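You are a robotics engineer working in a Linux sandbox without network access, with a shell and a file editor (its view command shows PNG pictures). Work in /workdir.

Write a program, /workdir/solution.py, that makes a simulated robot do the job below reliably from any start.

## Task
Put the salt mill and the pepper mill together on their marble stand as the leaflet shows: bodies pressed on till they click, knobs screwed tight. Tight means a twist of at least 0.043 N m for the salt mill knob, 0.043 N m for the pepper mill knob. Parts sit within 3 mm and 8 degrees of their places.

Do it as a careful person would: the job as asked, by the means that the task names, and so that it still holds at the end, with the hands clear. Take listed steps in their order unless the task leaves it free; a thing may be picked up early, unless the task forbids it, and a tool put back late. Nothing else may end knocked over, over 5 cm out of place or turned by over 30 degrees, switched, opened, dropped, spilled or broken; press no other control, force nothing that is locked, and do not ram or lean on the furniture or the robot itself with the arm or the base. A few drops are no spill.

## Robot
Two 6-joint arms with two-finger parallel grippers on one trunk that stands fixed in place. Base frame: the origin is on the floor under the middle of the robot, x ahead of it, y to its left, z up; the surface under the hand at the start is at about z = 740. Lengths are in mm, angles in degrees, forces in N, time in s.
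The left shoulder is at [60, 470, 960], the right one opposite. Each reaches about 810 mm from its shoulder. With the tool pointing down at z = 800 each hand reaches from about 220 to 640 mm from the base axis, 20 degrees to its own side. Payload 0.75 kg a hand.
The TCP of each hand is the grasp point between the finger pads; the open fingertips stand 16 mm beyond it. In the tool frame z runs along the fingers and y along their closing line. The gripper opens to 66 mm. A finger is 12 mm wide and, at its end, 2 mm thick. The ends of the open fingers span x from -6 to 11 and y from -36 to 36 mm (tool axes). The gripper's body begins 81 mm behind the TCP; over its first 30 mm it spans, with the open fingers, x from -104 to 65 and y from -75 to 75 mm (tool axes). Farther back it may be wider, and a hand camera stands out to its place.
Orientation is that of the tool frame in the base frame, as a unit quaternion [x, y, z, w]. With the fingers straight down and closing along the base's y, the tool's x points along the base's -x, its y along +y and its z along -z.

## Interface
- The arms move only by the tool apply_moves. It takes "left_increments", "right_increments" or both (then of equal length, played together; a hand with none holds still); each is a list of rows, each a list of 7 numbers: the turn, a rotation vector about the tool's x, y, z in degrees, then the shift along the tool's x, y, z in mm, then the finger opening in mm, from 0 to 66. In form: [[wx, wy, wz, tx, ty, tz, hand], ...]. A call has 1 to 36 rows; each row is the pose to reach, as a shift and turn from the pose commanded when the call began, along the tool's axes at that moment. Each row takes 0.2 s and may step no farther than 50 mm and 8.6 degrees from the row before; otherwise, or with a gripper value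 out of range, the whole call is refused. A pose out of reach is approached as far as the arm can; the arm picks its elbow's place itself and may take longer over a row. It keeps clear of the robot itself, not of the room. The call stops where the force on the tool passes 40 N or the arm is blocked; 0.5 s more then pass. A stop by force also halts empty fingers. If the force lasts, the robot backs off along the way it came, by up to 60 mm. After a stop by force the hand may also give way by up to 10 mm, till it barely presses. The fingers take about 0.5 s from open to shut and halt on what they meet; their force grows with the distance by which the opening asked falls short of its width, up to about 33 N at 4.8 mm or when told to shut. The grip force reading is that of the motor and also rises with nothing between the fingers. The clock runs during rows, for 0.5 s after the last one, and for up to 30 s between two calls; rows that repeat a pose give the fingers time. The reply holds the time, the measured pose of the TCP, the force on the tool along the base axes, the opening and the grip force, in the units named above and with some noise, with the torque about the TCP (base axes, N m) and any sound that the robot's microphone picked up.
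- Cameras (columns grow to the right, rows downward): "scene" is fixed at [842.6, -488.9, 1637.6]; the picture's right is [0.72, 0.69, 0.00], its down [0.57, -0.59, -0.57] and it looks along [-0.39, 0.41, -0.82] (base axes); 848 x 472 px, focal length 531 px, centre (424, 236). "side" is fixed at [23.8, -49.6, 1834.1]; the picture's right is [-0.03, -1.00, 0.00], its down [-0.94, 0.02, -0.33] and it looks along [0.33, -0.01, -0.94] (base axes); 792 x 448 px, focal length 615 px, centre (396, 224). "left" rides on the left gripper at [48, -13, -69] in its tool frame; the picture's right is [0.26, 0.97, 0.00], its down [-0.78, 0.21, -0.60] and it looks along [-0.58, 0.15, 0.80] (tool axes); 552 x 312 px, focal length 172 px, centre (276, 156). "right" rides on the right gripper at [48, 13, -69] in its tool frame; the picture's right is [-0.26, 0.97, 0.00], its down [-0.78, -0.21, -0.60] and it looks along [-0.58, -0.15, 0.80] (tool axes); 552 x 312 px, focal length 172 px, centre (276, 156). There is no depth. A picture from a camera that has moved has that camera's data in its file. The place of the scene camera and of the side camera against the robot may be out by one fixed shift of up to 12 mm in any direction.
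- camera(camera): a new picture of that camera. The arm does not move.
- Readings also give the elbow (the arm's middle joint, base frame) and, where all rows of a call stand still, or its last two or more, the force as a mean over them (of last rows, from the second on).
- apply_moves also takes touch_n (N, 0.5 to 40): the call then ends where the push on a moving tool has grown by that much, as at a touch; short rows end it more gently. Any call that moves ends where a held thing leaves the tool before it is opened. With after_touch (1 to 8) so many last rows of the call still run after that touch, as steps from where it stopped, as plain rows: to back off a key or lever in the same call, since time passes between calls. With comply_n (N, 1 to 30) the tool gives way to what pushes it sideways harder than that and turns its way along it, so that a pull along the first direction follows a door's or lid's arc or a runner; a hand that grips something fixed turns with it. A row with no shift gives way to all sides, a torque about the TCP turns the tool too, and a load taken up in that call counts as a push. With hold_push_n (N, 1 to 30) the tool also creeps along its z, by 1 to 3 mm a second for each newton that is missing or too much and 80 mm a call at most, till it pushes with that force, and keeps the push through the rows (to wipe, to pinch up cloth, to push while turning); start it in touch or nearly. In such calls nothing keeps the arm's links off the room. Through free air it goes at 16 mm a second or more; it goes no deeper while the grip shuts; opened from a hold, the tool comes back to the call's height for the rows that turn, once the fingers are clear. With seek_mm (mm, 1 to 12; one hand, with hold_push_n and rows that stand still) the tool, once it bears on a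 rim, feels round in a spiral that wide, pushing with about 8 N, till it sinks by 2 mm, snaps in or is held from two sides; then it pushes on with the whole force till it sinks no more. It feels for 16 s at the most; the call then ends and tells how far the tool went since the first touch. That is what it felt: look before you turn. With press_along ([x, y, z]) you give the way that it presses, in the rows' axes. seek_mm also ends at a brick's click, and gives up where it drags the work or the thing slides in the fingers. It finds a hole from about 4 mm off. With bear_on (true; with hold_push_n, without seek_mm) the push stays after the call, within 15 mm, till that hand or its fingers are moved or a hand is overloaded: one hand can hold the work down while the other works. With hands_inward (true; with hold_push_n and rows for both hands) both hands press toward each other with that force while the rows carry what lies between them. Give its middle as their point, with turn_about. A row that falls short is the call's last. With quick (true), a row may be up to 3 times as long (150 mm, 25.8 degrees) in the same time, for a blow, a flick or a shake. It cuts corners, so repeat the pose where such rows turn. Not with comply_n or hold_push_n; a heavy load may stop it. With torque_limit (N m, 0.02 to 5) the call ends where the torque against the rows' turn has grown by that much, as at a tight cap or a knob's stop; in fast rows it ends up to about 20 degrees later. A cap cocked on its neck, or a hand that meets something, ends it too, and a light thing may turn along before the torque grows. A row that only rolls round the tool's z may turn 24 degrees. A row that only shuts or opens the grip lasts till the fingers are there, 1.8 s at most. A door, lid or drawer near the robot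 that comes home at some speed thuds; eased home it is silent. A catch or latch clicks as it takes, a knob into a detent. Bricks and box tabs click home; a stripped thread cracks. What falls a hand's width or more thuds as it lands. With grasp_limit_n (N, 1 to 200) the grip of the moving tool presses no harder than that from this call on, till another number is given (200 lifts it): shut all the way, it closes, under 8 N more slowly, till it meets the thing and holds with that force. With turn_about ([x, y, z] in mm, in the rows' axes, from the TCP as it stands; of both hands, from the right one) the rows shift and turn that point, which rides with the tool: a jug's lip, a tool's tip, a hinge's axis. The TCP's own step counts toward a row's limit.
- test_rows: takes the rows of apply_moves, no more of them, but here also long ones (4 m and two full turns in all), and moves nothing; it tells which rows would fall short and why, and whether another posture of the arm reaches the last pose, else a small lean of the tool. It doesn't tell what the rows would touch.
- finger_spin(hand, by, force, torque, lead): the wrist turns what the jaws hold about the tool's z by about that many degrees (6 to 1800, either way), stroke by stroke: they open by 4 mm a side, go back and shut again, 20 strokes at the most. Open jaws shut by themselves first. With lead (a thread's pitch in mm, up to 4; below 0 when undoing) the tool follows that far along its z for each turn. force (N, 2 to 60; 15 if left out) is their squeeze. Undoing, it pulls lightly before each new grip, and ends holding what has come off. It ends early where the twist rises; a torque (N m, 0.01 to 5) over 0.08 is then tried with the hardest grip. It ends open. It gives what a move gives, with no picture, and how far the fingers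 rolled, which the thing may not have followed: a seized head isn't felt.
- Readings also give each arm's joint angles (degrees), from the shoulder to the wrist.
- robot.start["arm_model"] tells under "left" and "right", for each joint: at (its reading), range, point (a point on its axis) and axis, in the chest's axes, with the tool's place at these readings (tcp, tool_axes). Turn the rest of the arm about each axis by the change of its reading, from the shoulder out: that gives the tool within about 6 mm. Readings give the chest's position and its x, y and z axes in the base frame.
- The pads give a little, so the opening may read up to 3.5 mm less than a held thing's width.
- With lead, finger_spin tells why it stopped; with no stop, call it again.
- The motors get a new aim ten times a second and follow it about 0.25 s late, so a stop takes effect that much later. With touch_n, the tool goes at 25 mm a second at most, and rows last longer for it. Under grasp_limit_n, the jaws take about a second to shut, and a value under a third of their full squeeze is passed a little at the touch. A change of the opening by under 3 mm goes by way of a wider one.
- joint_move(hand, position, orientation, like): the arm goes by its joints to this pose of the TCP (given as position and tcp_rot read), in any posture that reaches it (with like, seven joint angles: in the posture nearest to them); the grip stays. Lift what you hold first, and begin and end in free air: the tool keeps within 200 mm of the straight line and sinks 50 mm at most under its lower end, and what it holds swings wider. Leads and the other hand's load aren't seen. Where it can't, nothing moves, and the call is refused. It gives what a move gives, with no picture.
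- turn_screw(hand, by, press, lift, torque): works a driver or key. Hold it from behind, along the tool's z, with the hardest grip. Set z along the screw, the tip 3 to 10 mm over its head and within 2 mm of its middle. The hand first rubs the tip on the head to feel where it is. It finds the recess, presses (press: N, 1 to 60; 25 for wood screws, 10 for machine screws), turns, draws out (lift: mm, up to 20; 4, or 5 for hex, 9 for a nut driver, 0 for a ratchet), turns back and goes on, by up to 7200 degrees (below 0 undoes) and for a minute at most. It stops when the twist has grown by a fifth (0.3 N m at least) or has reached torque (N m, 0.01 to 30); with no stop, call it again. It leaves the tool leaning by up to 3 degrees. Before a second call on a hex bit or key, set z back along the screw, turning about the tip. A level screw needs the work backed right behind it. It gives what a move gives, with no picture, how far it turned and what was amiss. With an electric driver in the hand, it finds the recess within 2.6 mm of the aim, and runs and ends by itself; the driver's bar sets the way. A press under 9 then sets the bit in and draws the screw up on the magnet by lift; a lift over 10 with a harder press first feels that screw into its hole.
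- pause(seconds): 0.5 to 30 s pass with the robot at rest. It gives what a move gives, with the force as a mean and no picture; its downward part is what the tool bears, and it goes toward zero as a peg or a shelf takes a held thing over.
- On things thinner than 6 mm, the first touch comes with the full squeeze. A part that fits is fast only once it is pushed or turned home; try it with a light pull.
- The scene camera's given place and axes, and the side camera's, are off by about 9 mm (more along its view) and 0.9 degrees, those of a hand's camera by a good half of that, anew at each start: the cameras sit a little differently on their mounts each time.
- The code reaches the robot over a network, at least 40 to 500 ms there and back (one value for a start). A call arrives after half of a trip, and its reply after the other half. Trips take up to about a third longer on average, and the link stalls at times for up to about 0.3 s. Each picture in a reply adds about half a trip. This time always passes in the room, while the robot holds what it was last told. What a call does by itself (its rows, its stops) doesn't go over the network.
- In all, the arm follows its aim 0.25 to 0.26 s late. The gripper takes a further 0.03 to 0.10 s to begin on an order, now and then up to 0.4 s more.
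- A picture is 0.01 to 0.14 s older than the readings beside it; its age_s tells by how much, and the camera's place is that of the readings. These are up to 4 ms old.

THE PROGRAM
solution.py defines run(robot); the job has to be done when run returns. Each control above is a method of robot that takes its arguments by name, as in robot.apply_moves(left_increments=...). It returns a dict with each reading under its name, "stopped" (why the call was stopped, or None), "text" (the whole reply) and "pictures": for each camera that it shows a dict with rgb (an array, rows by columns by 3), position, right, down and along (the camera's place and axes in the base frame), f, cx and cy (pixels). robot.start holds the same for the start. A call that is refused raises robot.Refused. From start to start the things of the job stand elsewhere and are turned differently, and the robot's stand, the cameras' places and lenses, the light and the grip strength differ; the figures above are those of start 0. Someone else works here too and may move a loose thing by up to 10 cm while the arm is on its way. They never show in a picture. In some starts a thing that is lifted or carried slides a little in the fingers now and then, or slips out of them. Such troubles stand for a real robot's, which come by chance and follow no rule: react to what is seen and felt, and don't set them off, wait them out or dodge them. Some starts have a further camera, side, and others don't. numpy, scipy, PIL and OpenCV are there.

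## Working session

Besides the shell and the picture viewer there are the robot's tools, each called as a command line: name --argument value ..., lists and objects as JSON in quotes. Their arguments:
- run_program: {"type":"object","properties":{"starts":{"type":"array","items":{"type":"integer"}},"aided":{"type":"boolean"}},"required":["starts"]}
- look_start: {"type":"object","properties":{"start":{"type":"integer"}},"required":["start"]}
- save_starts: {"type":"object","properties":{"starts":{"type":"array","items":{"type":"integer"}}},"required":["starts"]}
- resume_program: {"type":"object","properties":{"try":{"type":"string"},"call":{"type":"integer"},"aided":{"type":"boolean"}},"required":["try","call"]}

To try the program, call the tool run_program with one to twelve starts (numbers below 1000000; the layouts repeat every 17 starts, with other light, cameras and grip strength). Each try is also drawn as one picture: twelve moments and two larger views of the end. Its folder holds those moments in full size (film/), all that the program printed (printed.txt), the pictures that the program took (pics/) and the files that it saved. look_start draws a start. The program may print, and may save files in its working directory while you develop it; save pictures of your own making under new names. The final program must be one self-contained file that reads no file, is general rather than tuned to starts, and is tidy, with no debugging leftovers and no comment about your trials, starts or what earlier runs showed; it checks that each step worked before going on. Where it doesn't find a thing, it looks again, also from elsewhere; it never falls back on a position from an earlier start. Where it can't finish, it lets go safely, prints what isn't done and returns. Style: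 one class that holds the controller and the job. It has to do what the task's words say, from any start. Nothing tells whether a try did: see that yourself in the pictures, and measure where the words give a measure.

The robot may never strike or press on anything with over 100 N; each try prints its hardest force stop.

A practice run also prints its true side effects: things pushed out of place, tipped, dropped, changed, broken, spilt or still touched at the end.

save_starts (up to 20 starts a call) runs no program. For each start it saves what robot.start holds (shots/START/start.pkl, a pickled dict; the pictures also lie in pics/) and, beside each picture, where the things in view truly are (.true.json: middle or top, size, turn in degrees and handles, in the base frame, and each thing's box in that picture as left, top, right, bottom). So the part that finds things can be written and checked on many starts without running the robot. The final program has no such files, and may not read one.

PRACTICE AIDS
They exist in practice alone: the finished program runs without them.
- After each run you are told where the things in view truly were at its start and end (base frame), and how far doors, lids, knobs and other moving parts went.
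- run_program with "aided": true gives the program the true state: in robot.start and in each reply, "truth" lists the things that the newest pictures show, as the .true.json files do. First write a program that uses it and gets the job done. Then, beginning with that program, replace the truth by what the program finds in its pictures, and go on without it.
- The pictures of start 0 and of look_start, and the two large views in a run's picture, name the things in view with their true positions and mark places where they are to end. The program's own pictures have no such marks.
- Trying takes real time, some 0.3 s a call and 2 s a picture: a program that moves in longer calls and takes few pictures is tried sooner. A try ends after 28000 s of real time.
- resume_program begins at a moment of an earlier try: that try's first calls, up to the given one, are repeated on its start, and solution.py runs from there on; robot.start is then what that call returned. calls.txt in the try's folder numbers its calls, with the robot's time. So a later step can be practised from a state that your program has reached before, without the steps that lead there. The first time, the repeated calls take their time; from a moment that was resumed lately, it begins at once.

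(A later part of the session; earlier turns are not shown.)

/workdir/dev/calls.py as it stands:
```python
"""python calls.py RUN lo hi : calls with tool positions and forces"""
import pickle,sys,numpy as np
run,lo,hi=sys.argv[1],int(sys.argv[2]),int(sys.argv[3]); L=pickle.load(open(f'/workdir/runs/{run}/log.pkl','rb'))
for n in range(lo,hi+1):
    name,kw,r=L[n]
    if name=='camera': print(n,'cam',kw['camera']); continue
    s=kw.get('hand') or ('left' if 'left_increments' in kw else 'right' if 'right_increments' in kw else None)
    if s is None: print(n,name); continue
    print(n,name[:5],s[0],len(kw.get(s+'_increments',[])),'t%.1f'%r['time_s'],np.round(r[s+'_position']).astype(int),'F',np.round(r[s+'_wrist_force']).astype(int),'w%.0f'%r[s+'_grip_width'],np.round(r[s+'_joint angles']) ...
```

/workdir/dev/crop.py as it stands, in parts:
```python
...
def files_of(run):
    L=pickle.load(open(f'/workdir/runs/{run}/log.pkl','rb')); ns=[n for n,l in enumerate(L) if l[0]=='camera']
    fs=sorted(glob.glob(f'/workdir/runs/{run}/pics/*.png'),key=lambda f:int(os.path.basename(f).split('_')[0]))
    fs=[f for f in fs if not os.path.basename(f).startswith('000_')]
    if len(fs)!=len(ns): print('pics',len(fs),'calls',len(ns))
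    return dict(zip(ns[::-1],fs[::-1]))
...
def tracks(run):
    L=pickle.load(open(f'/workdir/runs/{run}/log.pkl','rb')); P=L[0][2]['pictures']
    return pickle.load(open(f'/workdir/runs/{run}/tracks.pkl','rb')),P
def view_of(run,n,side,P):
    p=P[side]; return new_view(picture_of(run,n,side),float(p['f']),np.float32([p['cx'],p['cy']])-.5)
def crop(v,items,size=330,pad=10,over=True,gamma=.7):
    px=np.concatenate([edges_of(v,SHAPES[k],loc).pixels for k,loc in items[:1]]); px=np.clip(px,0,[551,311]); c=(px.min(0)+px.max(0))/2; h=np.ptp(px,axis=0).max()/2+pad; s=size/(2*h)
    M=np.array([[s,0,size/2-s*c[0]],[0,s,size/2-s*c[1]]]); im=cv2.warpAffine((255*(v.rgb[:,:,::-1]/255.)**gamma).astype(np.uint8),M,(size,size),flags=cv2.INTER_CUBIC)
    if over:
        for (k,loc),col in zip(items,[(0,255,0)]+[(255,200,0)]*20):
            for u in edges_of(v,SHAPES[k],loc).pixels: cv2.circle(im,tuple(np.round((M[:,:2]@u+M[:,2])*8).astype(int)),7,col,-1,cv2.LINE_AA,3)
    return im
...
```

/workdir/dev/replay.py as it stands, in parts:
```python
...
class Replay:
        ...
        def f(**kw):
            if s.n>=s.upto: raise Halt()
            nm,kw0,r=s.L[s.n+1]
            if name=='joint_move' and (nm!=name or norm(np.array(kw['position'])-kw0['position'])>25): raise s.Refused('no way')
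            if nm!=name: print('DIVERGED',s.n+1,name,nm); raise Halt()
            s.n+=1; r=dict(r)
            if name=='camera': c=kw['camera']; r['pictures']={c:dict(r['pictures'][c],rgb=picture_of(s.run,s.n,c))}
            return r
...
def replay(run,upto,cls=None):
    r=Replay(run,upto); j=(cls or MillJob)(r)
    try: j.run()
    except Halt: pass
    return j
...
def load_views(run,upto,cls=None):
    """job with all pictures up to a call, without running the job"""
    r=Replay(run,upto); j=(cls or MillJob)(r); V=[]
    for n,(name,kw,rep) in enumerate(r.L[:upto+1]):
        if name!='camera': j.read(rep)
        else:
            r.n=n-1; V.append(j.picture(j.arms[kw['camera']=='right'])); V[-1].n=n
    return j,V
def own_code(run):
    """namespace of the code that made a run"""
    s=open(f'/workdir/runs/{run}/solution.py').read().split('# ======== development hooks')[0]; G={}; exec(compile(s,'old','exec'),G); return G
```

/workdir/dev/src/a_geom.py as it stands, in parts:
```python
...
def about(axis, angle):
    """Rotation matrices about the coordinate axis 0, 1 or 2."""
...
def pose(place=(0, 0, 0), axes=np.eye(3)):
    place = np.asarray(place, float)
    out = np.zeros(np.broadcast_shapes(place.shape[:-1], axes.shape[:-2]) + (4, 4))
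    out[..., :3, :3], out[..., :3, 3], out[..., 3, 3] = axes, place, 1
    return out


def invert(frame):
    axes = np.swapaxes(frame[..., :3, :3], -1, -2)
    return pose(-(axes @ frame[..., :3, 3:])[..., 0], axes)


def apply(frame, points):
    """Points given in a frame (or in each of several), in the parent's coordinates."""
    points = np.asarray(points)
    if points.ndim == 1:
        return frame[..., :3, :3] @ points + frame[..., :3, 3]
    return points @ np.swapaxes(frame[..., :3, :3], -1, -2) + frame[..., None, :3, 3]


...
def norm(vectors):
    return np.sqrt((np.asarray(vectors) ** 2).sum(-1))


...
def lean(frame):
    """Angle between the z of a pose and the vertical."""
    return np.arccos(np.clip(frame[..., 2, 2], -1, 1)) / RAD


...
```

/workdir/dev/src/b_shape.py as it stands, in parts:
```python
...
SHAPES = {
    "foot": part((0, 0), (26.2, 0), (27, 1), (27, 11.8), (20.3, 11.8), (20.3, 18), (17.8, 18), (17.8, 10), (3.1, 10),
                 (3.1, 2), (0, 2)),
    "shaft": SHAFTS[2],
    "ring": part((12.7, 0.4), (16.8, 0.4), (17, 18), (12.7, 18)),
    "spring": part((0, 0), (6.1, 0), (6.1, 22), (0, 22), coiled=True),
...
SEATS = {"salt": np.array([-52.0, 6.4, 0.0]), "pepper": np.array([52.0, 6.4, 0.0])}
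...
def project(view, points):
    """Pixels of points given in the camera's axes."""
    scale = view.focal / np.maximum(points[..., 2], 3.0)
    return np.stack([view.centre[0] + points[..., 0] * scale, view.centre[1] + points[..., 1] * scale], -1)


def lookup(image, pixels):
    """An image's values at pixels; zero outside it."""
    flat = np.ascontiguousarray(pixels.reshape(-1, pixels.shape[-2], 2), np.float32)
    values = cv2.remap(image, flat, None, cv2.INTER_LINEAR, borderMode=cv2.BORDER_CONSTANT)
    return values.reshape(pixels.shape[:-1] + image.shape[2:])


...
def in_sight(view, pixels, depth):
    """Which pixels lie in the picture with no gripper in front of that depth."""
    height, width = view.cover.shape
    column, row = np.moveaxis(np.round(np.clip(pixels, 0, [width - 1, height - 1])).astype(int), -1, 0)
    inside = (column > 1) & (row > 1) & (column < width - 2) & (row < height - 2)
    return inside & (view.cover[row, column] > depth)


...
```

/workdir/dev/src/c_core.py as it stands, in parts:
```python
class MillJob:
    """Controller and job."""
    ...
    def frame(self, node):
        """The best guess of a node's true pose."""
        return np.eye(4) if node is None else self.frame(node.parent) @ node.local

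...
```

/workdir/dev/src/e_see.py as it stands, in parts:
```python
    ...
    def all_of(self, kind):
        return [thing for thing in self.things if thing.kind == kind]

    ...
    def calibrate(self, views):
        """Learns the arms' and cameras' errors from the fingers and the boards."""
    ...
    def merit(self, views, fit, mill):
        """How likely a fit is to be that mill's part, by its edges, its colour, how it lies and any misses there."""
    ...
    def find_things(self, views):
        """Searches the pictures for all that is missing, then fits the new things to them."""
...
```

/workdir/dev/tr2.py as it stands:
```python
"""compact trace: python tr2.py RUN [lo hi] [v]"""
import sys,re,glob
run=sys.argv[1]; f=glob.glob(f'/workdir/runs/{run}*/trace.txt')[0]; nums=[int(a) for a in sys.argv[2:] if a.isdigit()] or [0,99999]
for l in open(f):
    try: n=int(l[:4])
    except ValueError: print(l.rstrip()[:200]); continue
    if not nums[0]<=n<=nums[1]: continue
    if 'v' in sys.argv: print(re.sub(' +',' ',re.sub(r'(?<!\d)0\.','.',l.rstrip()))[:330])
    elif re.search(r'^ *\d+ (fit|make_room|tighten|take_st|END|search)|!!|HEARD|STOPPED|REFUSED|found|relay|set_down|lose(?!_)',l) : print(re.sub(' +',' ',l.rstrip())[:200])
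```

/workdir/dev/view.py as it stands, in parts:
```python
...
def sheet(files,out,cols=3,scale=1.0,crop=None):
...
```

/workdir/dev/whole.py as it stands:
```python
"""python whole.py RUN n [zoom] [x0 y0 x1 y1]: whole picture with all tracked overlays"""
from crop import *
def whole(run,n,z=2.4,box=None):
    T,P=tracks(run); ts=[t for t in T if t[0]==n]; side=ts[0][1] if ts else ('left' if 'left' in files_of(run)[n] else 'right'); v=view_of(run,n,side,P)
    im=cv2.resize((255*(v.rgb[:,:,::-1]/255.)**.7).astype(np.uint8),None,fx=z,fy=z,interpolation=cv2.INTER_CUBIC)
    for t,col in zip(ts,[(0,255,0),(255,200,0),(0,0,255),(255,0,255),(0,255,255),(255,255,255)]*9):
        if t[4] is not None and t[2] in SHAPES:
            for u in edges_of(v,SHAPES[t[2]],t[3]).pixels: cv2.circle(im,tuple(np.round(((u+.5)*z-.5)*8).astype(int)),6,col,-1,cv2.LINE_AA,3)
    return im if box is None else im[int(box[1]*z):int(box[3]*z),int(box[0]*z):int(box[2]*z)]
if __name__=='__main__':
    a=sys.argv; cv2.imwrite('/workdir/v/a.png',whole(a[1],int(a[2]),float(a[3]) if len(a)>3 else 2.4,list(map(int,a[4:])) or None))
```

View /workdir/v/a.png

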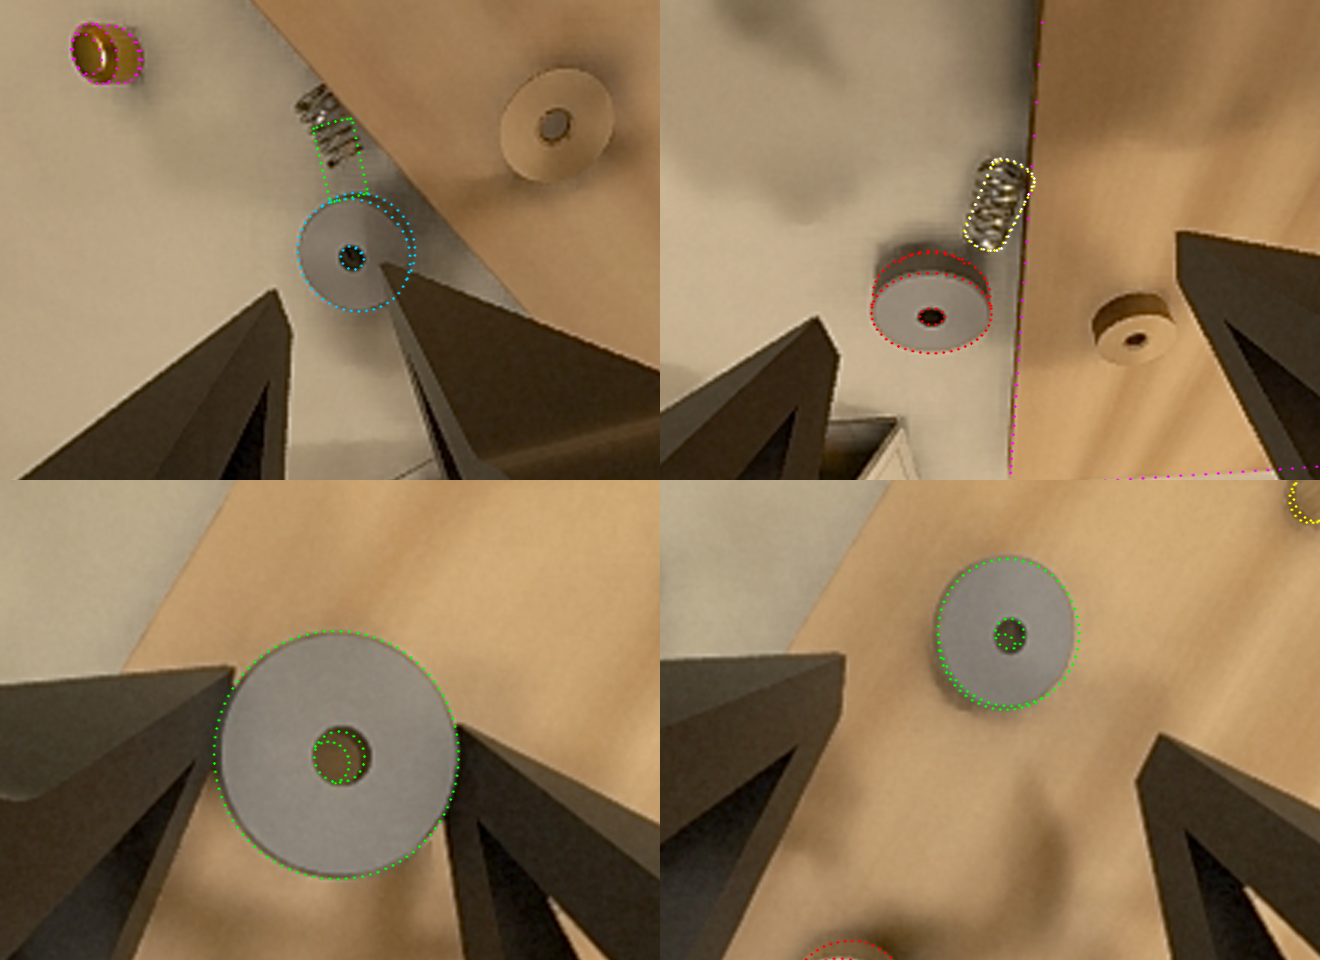

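```bash
cd /workdir/dev; sed -n '/^SHAPES/,/^def finger_shape/p' src/b_shape.py | head -40; cat > t40.py <<'EOF'
from replay import *
import resource
j,V=load_views('036_start10',94)
print('rss',resource.getrusage(0).ru_maxrss//1024,len(V))
j.calibrate(V); print('rss',resource.getrusage(0).ru_maxrss//1024)
class H:pass
oc=MillJob.candidates
def c(s,views,kind,distance,tilts,rest=None):
    r=oc(s,views,kind,distance,tilts,rest)
    if kind=='shaft': print([(f.frame[:2,3].round().tolist(),round(float(f.match),2),round(float(lean(f.frame))),[round(float(s.merit(views,f,m)),2) for m in SEATS]) for f in sorted(r,key=lambda f:-f.match)[:4]])
    return r
MillJob.candidates=c
import time;t=time.time()
j.find_things(V); print('rss',resource.getrusage(0).ru_maxrss//1024,time.time()-t)
print([ (j.frame(b)[:2,3].round(),np.degrees(np.arctan2(*j.frame(b)[1::-1,0])).round()) for b in j.all_of('board')])
EOF
python t40.py; sed -n '/^def new_view/,/^def best_step/p' src/b_shape.py | head -90
```

```text
SHAPES = {
    "foot": part((0, 0), (26.2, 0), (27, 1), (27, 11.8), (20.3, 11.8), (20.3, 18), (17.8, 18), (17.8, 10), (3.1, 10),
                 (3.1, 2), (0, 2)),
    "shaft": SHAFTS[2],
    "ring": part((12.7, 0.4), (16.8, 0.4), (17, 18), (12.7, 18)),
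    "spring": part((0, 0), (6.1, 0), (6.1, 22), (0, 22), coiled=True),
    "body": part((21, 0), (26.5, 0), (26.4, 12), (25.3, 22), (23.1, 35), (21.2, 48), (21.3, 58), (22.3, 68),
                 (23.9, 79), (25.3, 88), (24.4, 100), (13.6, 99.8), (13.6, 30), (21, 20)),
    "bush": part((3.9, 0), (13.5, 0), (13.5, 7.3), (19, 7.3), (19, 16), (3.9, 16)),
    "top": part((3.2, 0), (22.3, 0), (23.7, 8), (25.6, 16), (25.3, 20), (24.1, 25.4), (21.2, 29.5), (15.1, 32.7),
                (8, 34), (3.2, 34)),
    "knob": part((0, 0), (6.9, 0), (6.9, 3.4), (8.3, 3.4), (8.3, 14.7), (7.8, 14.9), (5.5, 18.6), (0, 18.6)),
}
COILS = [coil(spin) for spin in range(0, 360, 45)]
SEATS = {"salt": np.array([-52.0, 6.4, 0.0]), "pepper": np.array([52.0, 6.4, 0.0])}
SEAT_RIM = lathe([(28, 2), (30.8, 2), (30.8, 4.9), (28, 4.9)])
SHAPES["stand"] = plate(199.4, 99.4, 17.5, 4, [(place, SEAT_RIM) for place in SEATS.values()])
SHAPES["socket"] = part((0, 0), (14, 0), (14, 9), (0, 9))
SHAPES["seat"] = part(*SEAT_RIM.corners)
SHAPES["board"] = plate(270, 240, 12, 14)
SHAPES["leaflet"] = shape(lines=[[(0, -210, 0), (0, 210, 0), -UP, 0 * UP]]
                          + [[(0, y, 0), (0, y, 297), (0, y / 210, 0), 0 * UP] for y in (-210, 210)],
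                          box=np.array([[0, -210, 0], [120, 210, 297]]))
LEAFLET_LEAN = 28.0
TABLE, BOARD_TOP, STAND_TOP = 740.0, 752.0, 758.0


# ---------------------------------------------------------------- pictures

def new_view(rgb, focal, centre, **more):
    """A picture as logarithmic brightness and colour, with a field of its edges' directions."""
    mix = np.float32([[1 / 3, 1 / 3, 1 / 3], [0.8, -0.8, 0], [0.3, 0.3, -0.6]])
    image = cv2.GaussianBlur(np.log(rgb.astype(np.float32) + 25) @ mix.T, (0, 0), 0.6)
    field, noise = edge_field(image)
    return Record(rgb=rgb, image=image, noise=noise, field=field, focal=focal, centre=centre,
                  cover=np.full(image.shape[:2], np.inf, np.float32), **more)


def edge_field(image, noise=None):
    """The direction of the edges at each pixel, as long as they are clear, and the image's noise."""
rss 251 22
rss 273
[([534.0, 229.0], 0.59, 0, [0.35, -0.21]), ([539.0, -306.0], 0.43, 0, [-0.57, 0.19]), ([606.0, 31.0], 0.15, 0, [-0.1, -0.53]), ([403.0, 107.0], 0.15, 0, [-0.24, -0.23])]
rss 667 34.04102373123169
[(array([451., 228.]), np.float64(91.0)), (array([ 457., -308.]), np.float64(91.0))]
def new_view(rgb, focal, centre, **more):
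    """A picture as logarithmic brightness and colour, with a field of its edges' directions."""
    mix = np.float32([[1 / 3, 1 / 3, 1 / 3], [0.8, -0.8, 0], [0.3, 0.3, -0.6]])
    image = cv2.GaussianBlur(np.log(rgb.astype(np.float32) + 25) @ mix.T, (0, 0), 0.6)
    field, noise = edge_field(image)
    return Record(rgb=rgb, image=image, noise=noise, field=field, focal=focal, centre=centre,
                  cover=np.full(image.shape[:2], np.inf, np.float32), **more)


def edge_field(image, noise=None):
    """The direction of the edges at each pixel, as long as they are clear, and the image's noise."""
    dx, dy = cv2.Sobel(image, cv2.CV_32F, 1, 0) / 8, cv2.Sobel(image, cv2.CV_32F, 0, 1) / 8
    xx, xy, yy = (cv2.GaussianBlur((a * b).sum(2), (0, 0), 0.6) for a, b in ((dx, dx), (dx, dy), (dy, dy)))
    noise = noise or float(np.sqrt(np.percentile((xx + yy)[:200:2, ::2], 35)))
    return np.dstack([xx - yy, 2 * xy]) / (xx + yy + (4 * noise) ** 2)[..., None], noise


def coil_view(view, depth):
    """A view in which wire coils at about that depth are solid and bright, and plain edges are gone."""
    size = max(5, 2 * round(2.5 * view.focal / depth) + 1)
    disc, light = cv2.getStructuringElement(cv2.MORPH_ELLIPSE, (size, size)), view.image[..., 0].copy()
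    busy = cv2.morphologyEx(light, cv2.MORPH_CLOSE, disc) - cv2.morphologyEx(light, cv2.MORPH_OPEN, disc)
    image = np.dstack([cv2.GaussianBlur(np.minimum(4 * busy, 1), (0, 0), 0.8) / np.float32(1.414)] * 2)
    return Record(**{**vars(view), "image": image, "field": edge_field(image, 0.025)[0], "noise": 0.025, "clues": {}})


def project(view, points):
    """Pixels of points given in the camera's axes."""
    scale = view.focal / np.maximum(points[..., 2], 3.0)
    return np.stack([view.centre[0] + points[..., 0] * scale, view.centre[1] + points[..., 1] * scale], -1)


def lookup(image, pixels):
    """An image's values at pixels; zero outside it."""
    flat = np.ascontiguousarray(pixels.reshape(-1, pixels.shape[-2], 2), np.float32)
    values = cv2.remap(image, flat, None, cv2.INTER_LINEAR, borderMode=cv2.BORDER_CONSTANT)
    return values.reshape(pixels.shape[:-1] + image.shape[2:])


def edges_of(view, form, local, spacing=2.5):
    """The edges that a shape with this pose in the camera's axes should make in a view."""
    middle = apply(local, form.middle)
    gap = spacing * max(middle[2], 60) / view.focal
    own, tangents, normals = outline(form, invert(local)[:3, 3], gap)
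    points = apply(local, own)
    pixels = project(view, points)
    across = unit(project(view, points + 0.1 * tangents @ local[:3, :3].T) - pixels)[:, ::-1] * [1, -1]
    outward = project(view, points + 0.1 * normals @ local[:3, :3].T) - pixels
    across *= np.where((outward * across).sum(1) < 0, -1, 1)[:, None]
    return Record(own=own, points=points, pixels=pixels, across=across)


def keep(edges, chosen):
    return Record(**{name: values[chosen] for name, values in vars(edges).items()})


def in_sight(view, pixels, depth):
    """Which pixels lie in the picture with no gripper in front of that depth."""
    height, width = view.cover.shape
    column, row = np.moveaxis(np.round(np.clip(pixels, 0, [width - 1, height - 1])).astype(int), -1, 0)
    inside = (column > 1) & (row > 1) & (column < width - 2) & (row < height - 2)
    return inside & (view.cover[row, column] > depth)


def point_rates(edges, local):
    """How the edges' points move before the camera with a small step of their shape (points, 3, 6)."""
    shifts = np.broadcast_to(local[:3, :3], (len(edges.own), 3, 3))
    return np.concatenate([shifts, np.cross(edges.own[:, None], shifts) * RAD], 2)


def pixel_rates(view, points, rates):
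    """The same for their pixels (points, 2, 6)."""
    depth = points[:, 2, None, None]
    return (rates[:, :2] - points[:, :2, None] / depth * rates[:, 2:]) * view.focal / depth


def doubled(across):
    """Directions in the form of a view's field, which is the same for opposite ones."""
    return np.stack([across[..., 0] ** 2 - across[..., 1] ** 2, 2 * across[..., 0] * across[..., 1]], -1)


def agreement(field, pixels, codes):
    """How well a field matches the edges' directions at their pixels."""
    values = lookup(field, pixels)
    return values[..., 0] * codes[..., 0] + values[..., 1] * codes[..., 1]


def best_step(view, field, points, codes, rates, spread, random):
```

```bash
cd /workdir/dev; python tr2.py 036_start10 94 184 v | grep "found\|=>" | cut -c1-210; python calls.py 036_start10 95 110 | grep -v pause
```

```text
 94 found Ssha.35 Psha.18 Pfoo.37 Sfoo.34 Stop.22 Ptop.47 Pbus.27 Sbus.21/11 Pbod.46 Sbod.41 Pkno.30 Skno.29 Srin.48 Prin.34/90 Sspr.26 Pspr.10 missing []
 97 . r:Psha.68 => Pshaft [ 539.2 -307.2 831.8] l0 T[ 536 -313 831]/0
 100 . r:Pbod.65 r:Psha.69 => Pshaft [ 539.2 -307.2 831.9] l0 T[ 536 -313 831]/0
 105 . l:Sbod.30 l:Stop.31 => Stop [345.8 342.4 769.3] l0 T[349 340 769]/0
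 109 . l:Srin.66 l:Stop.33 => Stop [345.8 342.6 769.2] l0 T[349 340 769]/0
 115 . l:stan.38 l:Pbus.50 => Pbush [587.2 28.4 747.5] l0 T[588 22 748]/0
 121 . r:stan.47 r:Srin.48 r:Pbus.37 => Pbush [587.1 28.4 747.5] l0 T[588 22 748]/0
 127 . l:Sbod.57 l:Ssha.49 l:Sbus.61 => Sbush [584.7 355.7 749.1] l11 T[589 350 750]/11
 131 . l:Sbod.46 l:Ssha.48 l:Sbus.49 => Sbush [584.7 355.6 749.2] l11 T[589 350 750]/11
 137 . r:Pkno.52 => Pknob [ 586.6 -463.6 749.6] l0
 140 . r:Ptop.47 r:Pkno.52 => Pknob [ 586.7 -463.8 749.6] l0
 145 . l:Sbod.40 l:Skno.33 => Sknob [440. 313.3 761.2] l0 T[443 309 762]/0
 149 . l:Sbod.56 l:Skno.24 => Sknob [440.1 313.2 761.2] l0 T[443 309 762]/0
 154 . r:Pbod.94 r:Prin.37 => Pring [ 599.1 -372.8 756.6] l90 T[ 596 -379 757]/90
 158 . r:Pbod.56 r:Prin.44 => Pring [ 599.4 -372.9 756.3] l90 T[ 596 -379 757]/90
 163 . l:Sspr.39 => Sspring [281.9 175.7 750.9] l0 T[283 173 751]/0
 166 . l:Srin.55 l:Sfoo.46 l:Sspr.35 => Sspring [280.6 176.6 750.9] l0 T[283 173 751]/0
 171 . r:Ptop.61 r:Pspr.34 => Pspring [ 297.1 -327.7 751. ] l0 T[ 294 -332 751]/0
 174 . r:Ptop.63 r:Pfoo.44 r:Pspr.29 => Pspring [ 297.1 -329.3 750.6] l0 T[ 294 -332 751]/0
 176 found Stop.27 Pbus.34 Sbus.37/11 Psha.14/96 Pkno.44 Skno.25 Prin.36/91 Sspr.26 Pspr.26 missing []
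 179 . l:Psha.22 => Pshaft [692. 583.3 741.8] l96
 182 . l:Sbod.67 l:Psha.12 => Pshaft [692. 583.3 741.7] l96
 184 found Stop.34 Sbus.34/11 Psha.01/91 Skno.27 Prin.33/91 Sspr.28 Pspr.27 missing []
95 joint r 0 t121.7 [ 480 -321  922] F [-9 -4  1] w66 [ 25   8   0 112 -21  37  44] [ 485 -318  930]  
97 cam right
98 joint r 0 t126.7 [ 536 -369  928] F [-13   0  -1] w66 [ -1  28   0  81  33  75 -97] [ 540 -369  936]  
100 cam right
101 joint r 0 t130.8 [ 265 -472 1039] F [7 0 4] w66 [ -2 -28   0 121   2  89   1] [ 263 -472 1041]  
103 joint l 0 t135.4 [355 288 861] F [-8  7  1] w66 [ 39  25   0 100 -14  81 150] [359 285 865]  
105 cam left
106 joint l 0 t140.6 [384 316 913] F [ 2 -2 -7] w66 [25 18  0 97  1 83 -4] [388 314 925]  
107 joint l 0 t143.5 [403 353 866] F [-10   2   2] w66 [  10   28    0   94   16   85 -159] [407 353 870]  
109 cam left
110 joint l 0 t148.4 [ 272  465 1044] F [ 8 -1  4] w66 [ -1 -28   0 120   3  88  -2] [ 270  465 1046]  
```

```bash
cd /workdir/dev; mkdir -p snap; cat > snap.py <<'EOF'
"""python snap.py RUN : snapshots of the filter before the first watch of each insert (and at each pick)"""
from replay import *
import copy,io
def dump(j,path,**more):
    d={k:v for k,v in vars(j).items() if k!='robot'}; forms=[(t,t.form) for t in j.nodes if hasattr(t,'form')]
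    for t,f in forms: t.form=None
    pickle.dump((d,more),open(path,'wb'))
    for t,f in forms: t.form=f
def load(path,run,cls=None):
    d,more=pickle.load(open(path,'rb')); r=Replay(run,10**9); j=(cls or MillJob)(r); vars(j).update(d); r.n=more['n']
    for t in j.nodes:
        if hasattr(t,'form'): t.form=SHAPES[t.kind]
    return j,more
if __name__=='__main__':
    run=sys.argv[1]; G=own_code(run)
    class J(G['MillJob']):
        def tighten(s,m): pass
        def watch(s,arms,part,slack=.3):
            if slack==1.5: dump(s,f'snap/{run}_w{s.robot.n:04d}.pkl',n=s.robot.n,arms=arms,part=part)
            return super().watch(arms,part,slack)
        def fit(s,kind,mill):
            dump(s,f'snap/{run}_f{s.robot.n:04d}.pkl',n=s.robot.n,kind=kind,mill=mill); return super().fit(kind,mill)
    j=replay(run,int(sys.argv[2]) if len(sys.argv)>2 else 10**4,J); print(run,j.robot.n)
EOF
export OMP_NUM_THREADS=1 OPENBLAS_NUM_THREADS=1; (python snap.py 036_start2 1160; python snap.py 036_start13) > /tmp/s1.log 2>&1 & (python snap.py 036_start8;  python snap.py 036_start10) > /tmp/s2.log 2>&1 & sleep 1; echo started
```

```text
started
```

```bash
cd /workdir/dev; python tr2.py 036_start8 1043 1267 v | cut -c1-250 | sed -n '5,16p'; echo ...; python tr2.py 036_start13 660 672 v | cut -c1-200; python calls.py 036_start13 668 671
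```

```text
1054 . l:Skno.55 l:Skno.45 l:Skno.44 w16.2
1057 . l:Skno.78
1057 insert left Sknob [t1510 r2900 c222]
1060 . view
1066 . l:stan.47 l:Stop.60 l:Skno.78 r:Ssha.42 r:Stop.25 r:Sbod.38 => [-.66 .58] h190.5 l3.3 T[509 156 955]/3 T[511 156 837]/0
1069 . >175.0:175.5(.8,F-1) l:stan.51 l:Stop.50 l:Skno.77 r:Ssha.27 r:Stop.33 r:Sbod.32 => [-.66 -.46] h176.1 l1.1 T[510 155 940]/3 T[511 156 837]/0
1070 . >166.0:165.1(1.0,F-1)
1070 thread Sknob 157 shaft .90
1073 . >161.0:162.5(1.1,F4) l:stan.51 l:Stop.36 l:Skno.78 r:Ssha.32 r:Stop.40 r:Sbod.37 => [ .06 -.8 ] h162.8 l.5 T[510 155 926]/4 T[511 156 837]/0
1079 . >159.3:159.0(.9,F-1) >155.9:157.0(1.4,F5) >152.4:156.8(1.6,F6) >149.0:156.7(2.5,F10) l:stan.44 l:Stop.31 l:Skno.75 r:Stop.46 r:Sbod.45 => [ 1.3 -.39] h156.6 l.9 T[512 154 920]/1 T[512 155 838]/1
1083 . >162.0:157.1(1.5,F-2) >161.0:159.5(1.3,F-3) l:stan.47 l:Stop.23 l:Skno.77 r:Ssha.08 r:Stop.32 r:Sbod.43 => [ .31 -.99] h159.4 l.4 T[511 153 923]/1 T[510 155 840]/1
1086 . >161.0:160.2(1.1,F-2) l:stan.35 l:Stop.49 l:Skno.74 r:Ssha.22 r:Stop.52 r:Sbod.31 => [-.04 -.88] h160.4 l.2 T[510 154 924]/2 T[510 156 838]/0
...
 669 . r:Pbod.73 r:Ptop.35 r:Pbod.54 r:Pbod.42 w49.9
 671 STOPPED stopped in row 7 (right hand): the held thing left the tool; the commanded pose is now the measured one
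 671 lose Pbody
 671 !! the body slipped out of the fingers
668 apply r 1 t1064.4 [ 532 -496  837] F [4 1 4] w66 [  8  41   0  76 -27  79 122] []  
669 apply r 1 t1066.2 [ 531 -497  837] F [-9 -2  2] w50 [  8  41   0  76 -27  80 122] []  
670 apply r 1 t1067.4 [ 531 -497  837] F [6 0 0] w50 [  8  41   0  76 -28  80 122] []  
671 apply r 7 t1070.3 [ 530 -497  896] F [-12  -2   0] w2 [  8  37   0  72 -27  87 118] []  stopped in row 7 (right hand): the held 
```

```bash
cd /workdir/dev; python - <<'EOF'
from whole import *
import pickle
L=pickle.load(open('/workdir/runs/036_start10/log.pkl','rb'))
def raw(run,n,box,z):
    f=files_of(run)[n]; im=cv2.imread(f)[box[1]:box[3],box[0]:box[2]]; return cv2.resize(im,None,fx=z,fy=z,interpolation=cv2.INTER_CUBIC)
# survey pictures of start 10 that look at the set-down spot
T,P=tracks('036_start10'); out=[]
for n,l in enumerate(L):
    if l[0]=='camera' and (n<95 or n>212) :
        for c,p in l[2]['pictures'].items():
            d=np.array([384,216,756])-p['position']; z=d@p['along']; u=p['cx']+p['f']*(d@p['right'])/z; v=p['cy']+p['f']*(d@p['down'])/z
            if z>60 and 40<u<510 and 40<v<170: out.append((n>212,norm(d),n,int(u),int(v)))
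out.sort(); a=[o for o in out if not o[0]][:3]+[o for o in out if o[0]][:12:3]
ims=[raw('036_start2',933,(171,49,251,129),4)]+[raw('036_start10',n,(u-40,v-40,u+40,v+40),4) for _,_,n,u,v in a]
print(a); sheet(ims,'/workdir/v/a.png',4)
EOF
```

```text
[(False, np.float64(297.1551446635242), 39, 295, 119), (False, np.float64(312.5235511125522), 47, 257, 160), (False, np.float64(330.4125451613483), 35, 356, 115), (True, np.float64(140.07854939283177), 1270, 475, 90), (True, np.float64(174.45601164763568), 793, 345, 74), (True, np.float64(181.63408270476117), 1268, 402, 63), (True, np.float64(203.98541614537055), 932, 336, 155)]
```

View /workdir/v/a.png

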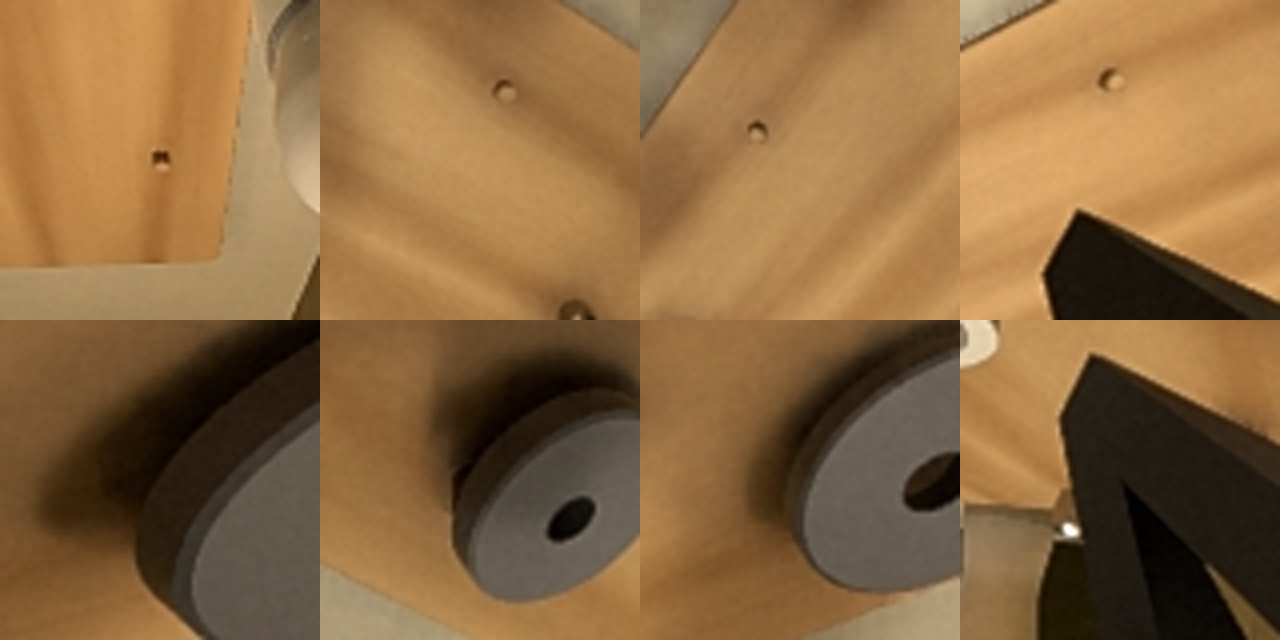

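```bash
cd /workdir/dev; cat > t41.py <<'EOF'
from replay import *
ims=[]
for run in ('036_start10','036_start8','036_start13'):
    j,V=load_views(run,94); j.calibrate(V)
    for b in sorted(j.all_of('board'),key=lambda b:-j.frame(b)[1,3]):
        F=j.frame(b); h=np.degrees(np.arctan2(F[1,0],F[0,0])); F=F@pose(axes=about(2,-90 if h>0 else 90))
        x,y=np.meshgrid(np.arange(130,-130,-.65),np.arange(140,-140,-.65),indexing='ij'); S=[]
        for v in V:
            p=apply(invert(v.camera)@F,np.c_[x.ravel(),y.ravel(),np.full(x.size,5.)]).reshape(*x.shape,3); px=project(v,p)
            ok=in_sight(v,px,p[...,2])&(p[...,2]>20)&(norm(p)<400); im=lookup(v.rgb,px).astype(np.float32); im[~ok]=np.nan; S.append(im)
        im=np.nan_to_num(np.nanmedian(S,0))[:,:,::-1].astype(np.uint8).copy()
        for gx in range(-100,101,50):
            for gy in range(-100,101,50): cv2.drawMarker(im,(int((140-gy)/.65),int((130-gx)/.65)),(255,0,0),0,5)
        ims.append(im); print(run,F[:2,3].round(),h.round())
cv2.imwrite('/workdir/v/a.png',np.vstack([np.hstack(ims[0::2]),np.hstack(ims[1::2])]))
EOF
python -W ignore t41.py; cat /tmp/s1.log /tmp/s2.log
```

```text
036_start10 [451. 228.] 91.0
036_start10 [ 457. -307.] 91.0
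036_start8 [450. 375.] 88.0
036_start8 [ 451. -162.] 90.0
036_start13 [452. 226.] 91.0
036_start13 [ 456. -307.] 91.0
```

View /workdir/v/a.png

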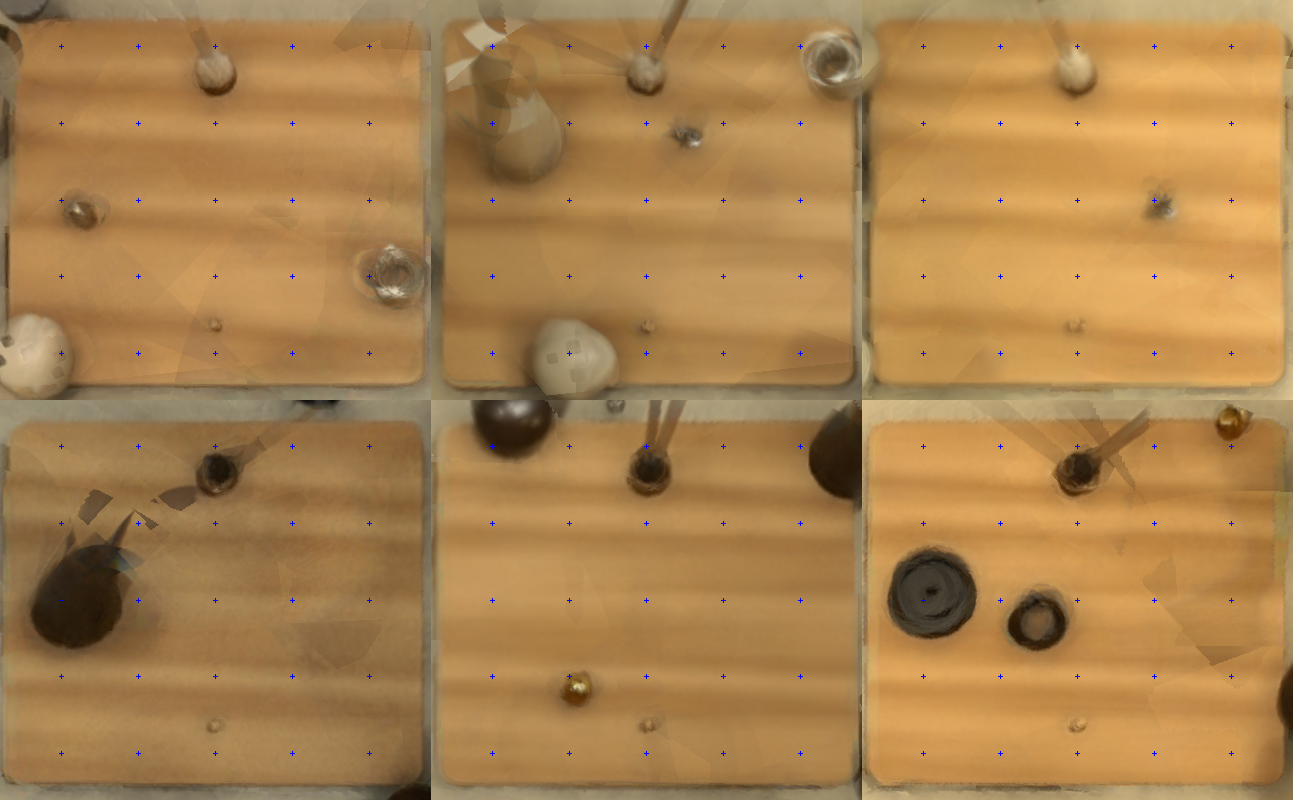

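```bash
cd /workdir/dev; python - <<'EOF'
from crop import *
ims=[]
for run,sel in (('036_start10',[154,158]),('036_start10',None),('036_start13',None)):
    T,P=tracks(run); ts=[t for t in T if t[2]=='ring' and t[4] and t[4]>.3]
    if sel: ts=[t for t in ts if t[0] in sel and t[3][2,3]<220]; ts=list({t[0]:t for t in ts}.values())
    else: ts=sorted(ts,key=lambda t:norm(t[3][:3,3])); ts=[ts[0],ts[len(ts)//12],ts[len(ts)//8],ts[len(ts)//6],ts[len(ts)//5]]
    for t in ts: ims.append(crop(view_of(run,t[0],t[1],P),[('ring',t[3])],size=300,over=False,pad=5)); print(run,t[0],t[3][:3,3].round())
sheet(ims[:12],'/workdir/v/a.png',4)
EOF
cat /tmp/s1.log /tmp/s2.log; ls snap | wc -l
```

```text
036_start10 154 [ 11. -48. 132.]
036_start10 158 [ 11. -41. 140.]
036_start10 940 [  4. -22.  82.]
036_start10 154 [ 11. -48. 130.]
036_start10 158 [ 11. -40. 139.]
036_start10 976 [  2. -62. 134.]
036_start10 975 [  9. -82. 141.]
036_start13 438 [ -3. -18.  89.]
036_start13 381 [ -3. -18.  91.]
036_start13 389 [ -3. -19.  91.]
036_start13 430 [ -3. -22.  94.]
036_start13 374 [ -5. -21.  95.]
41
```

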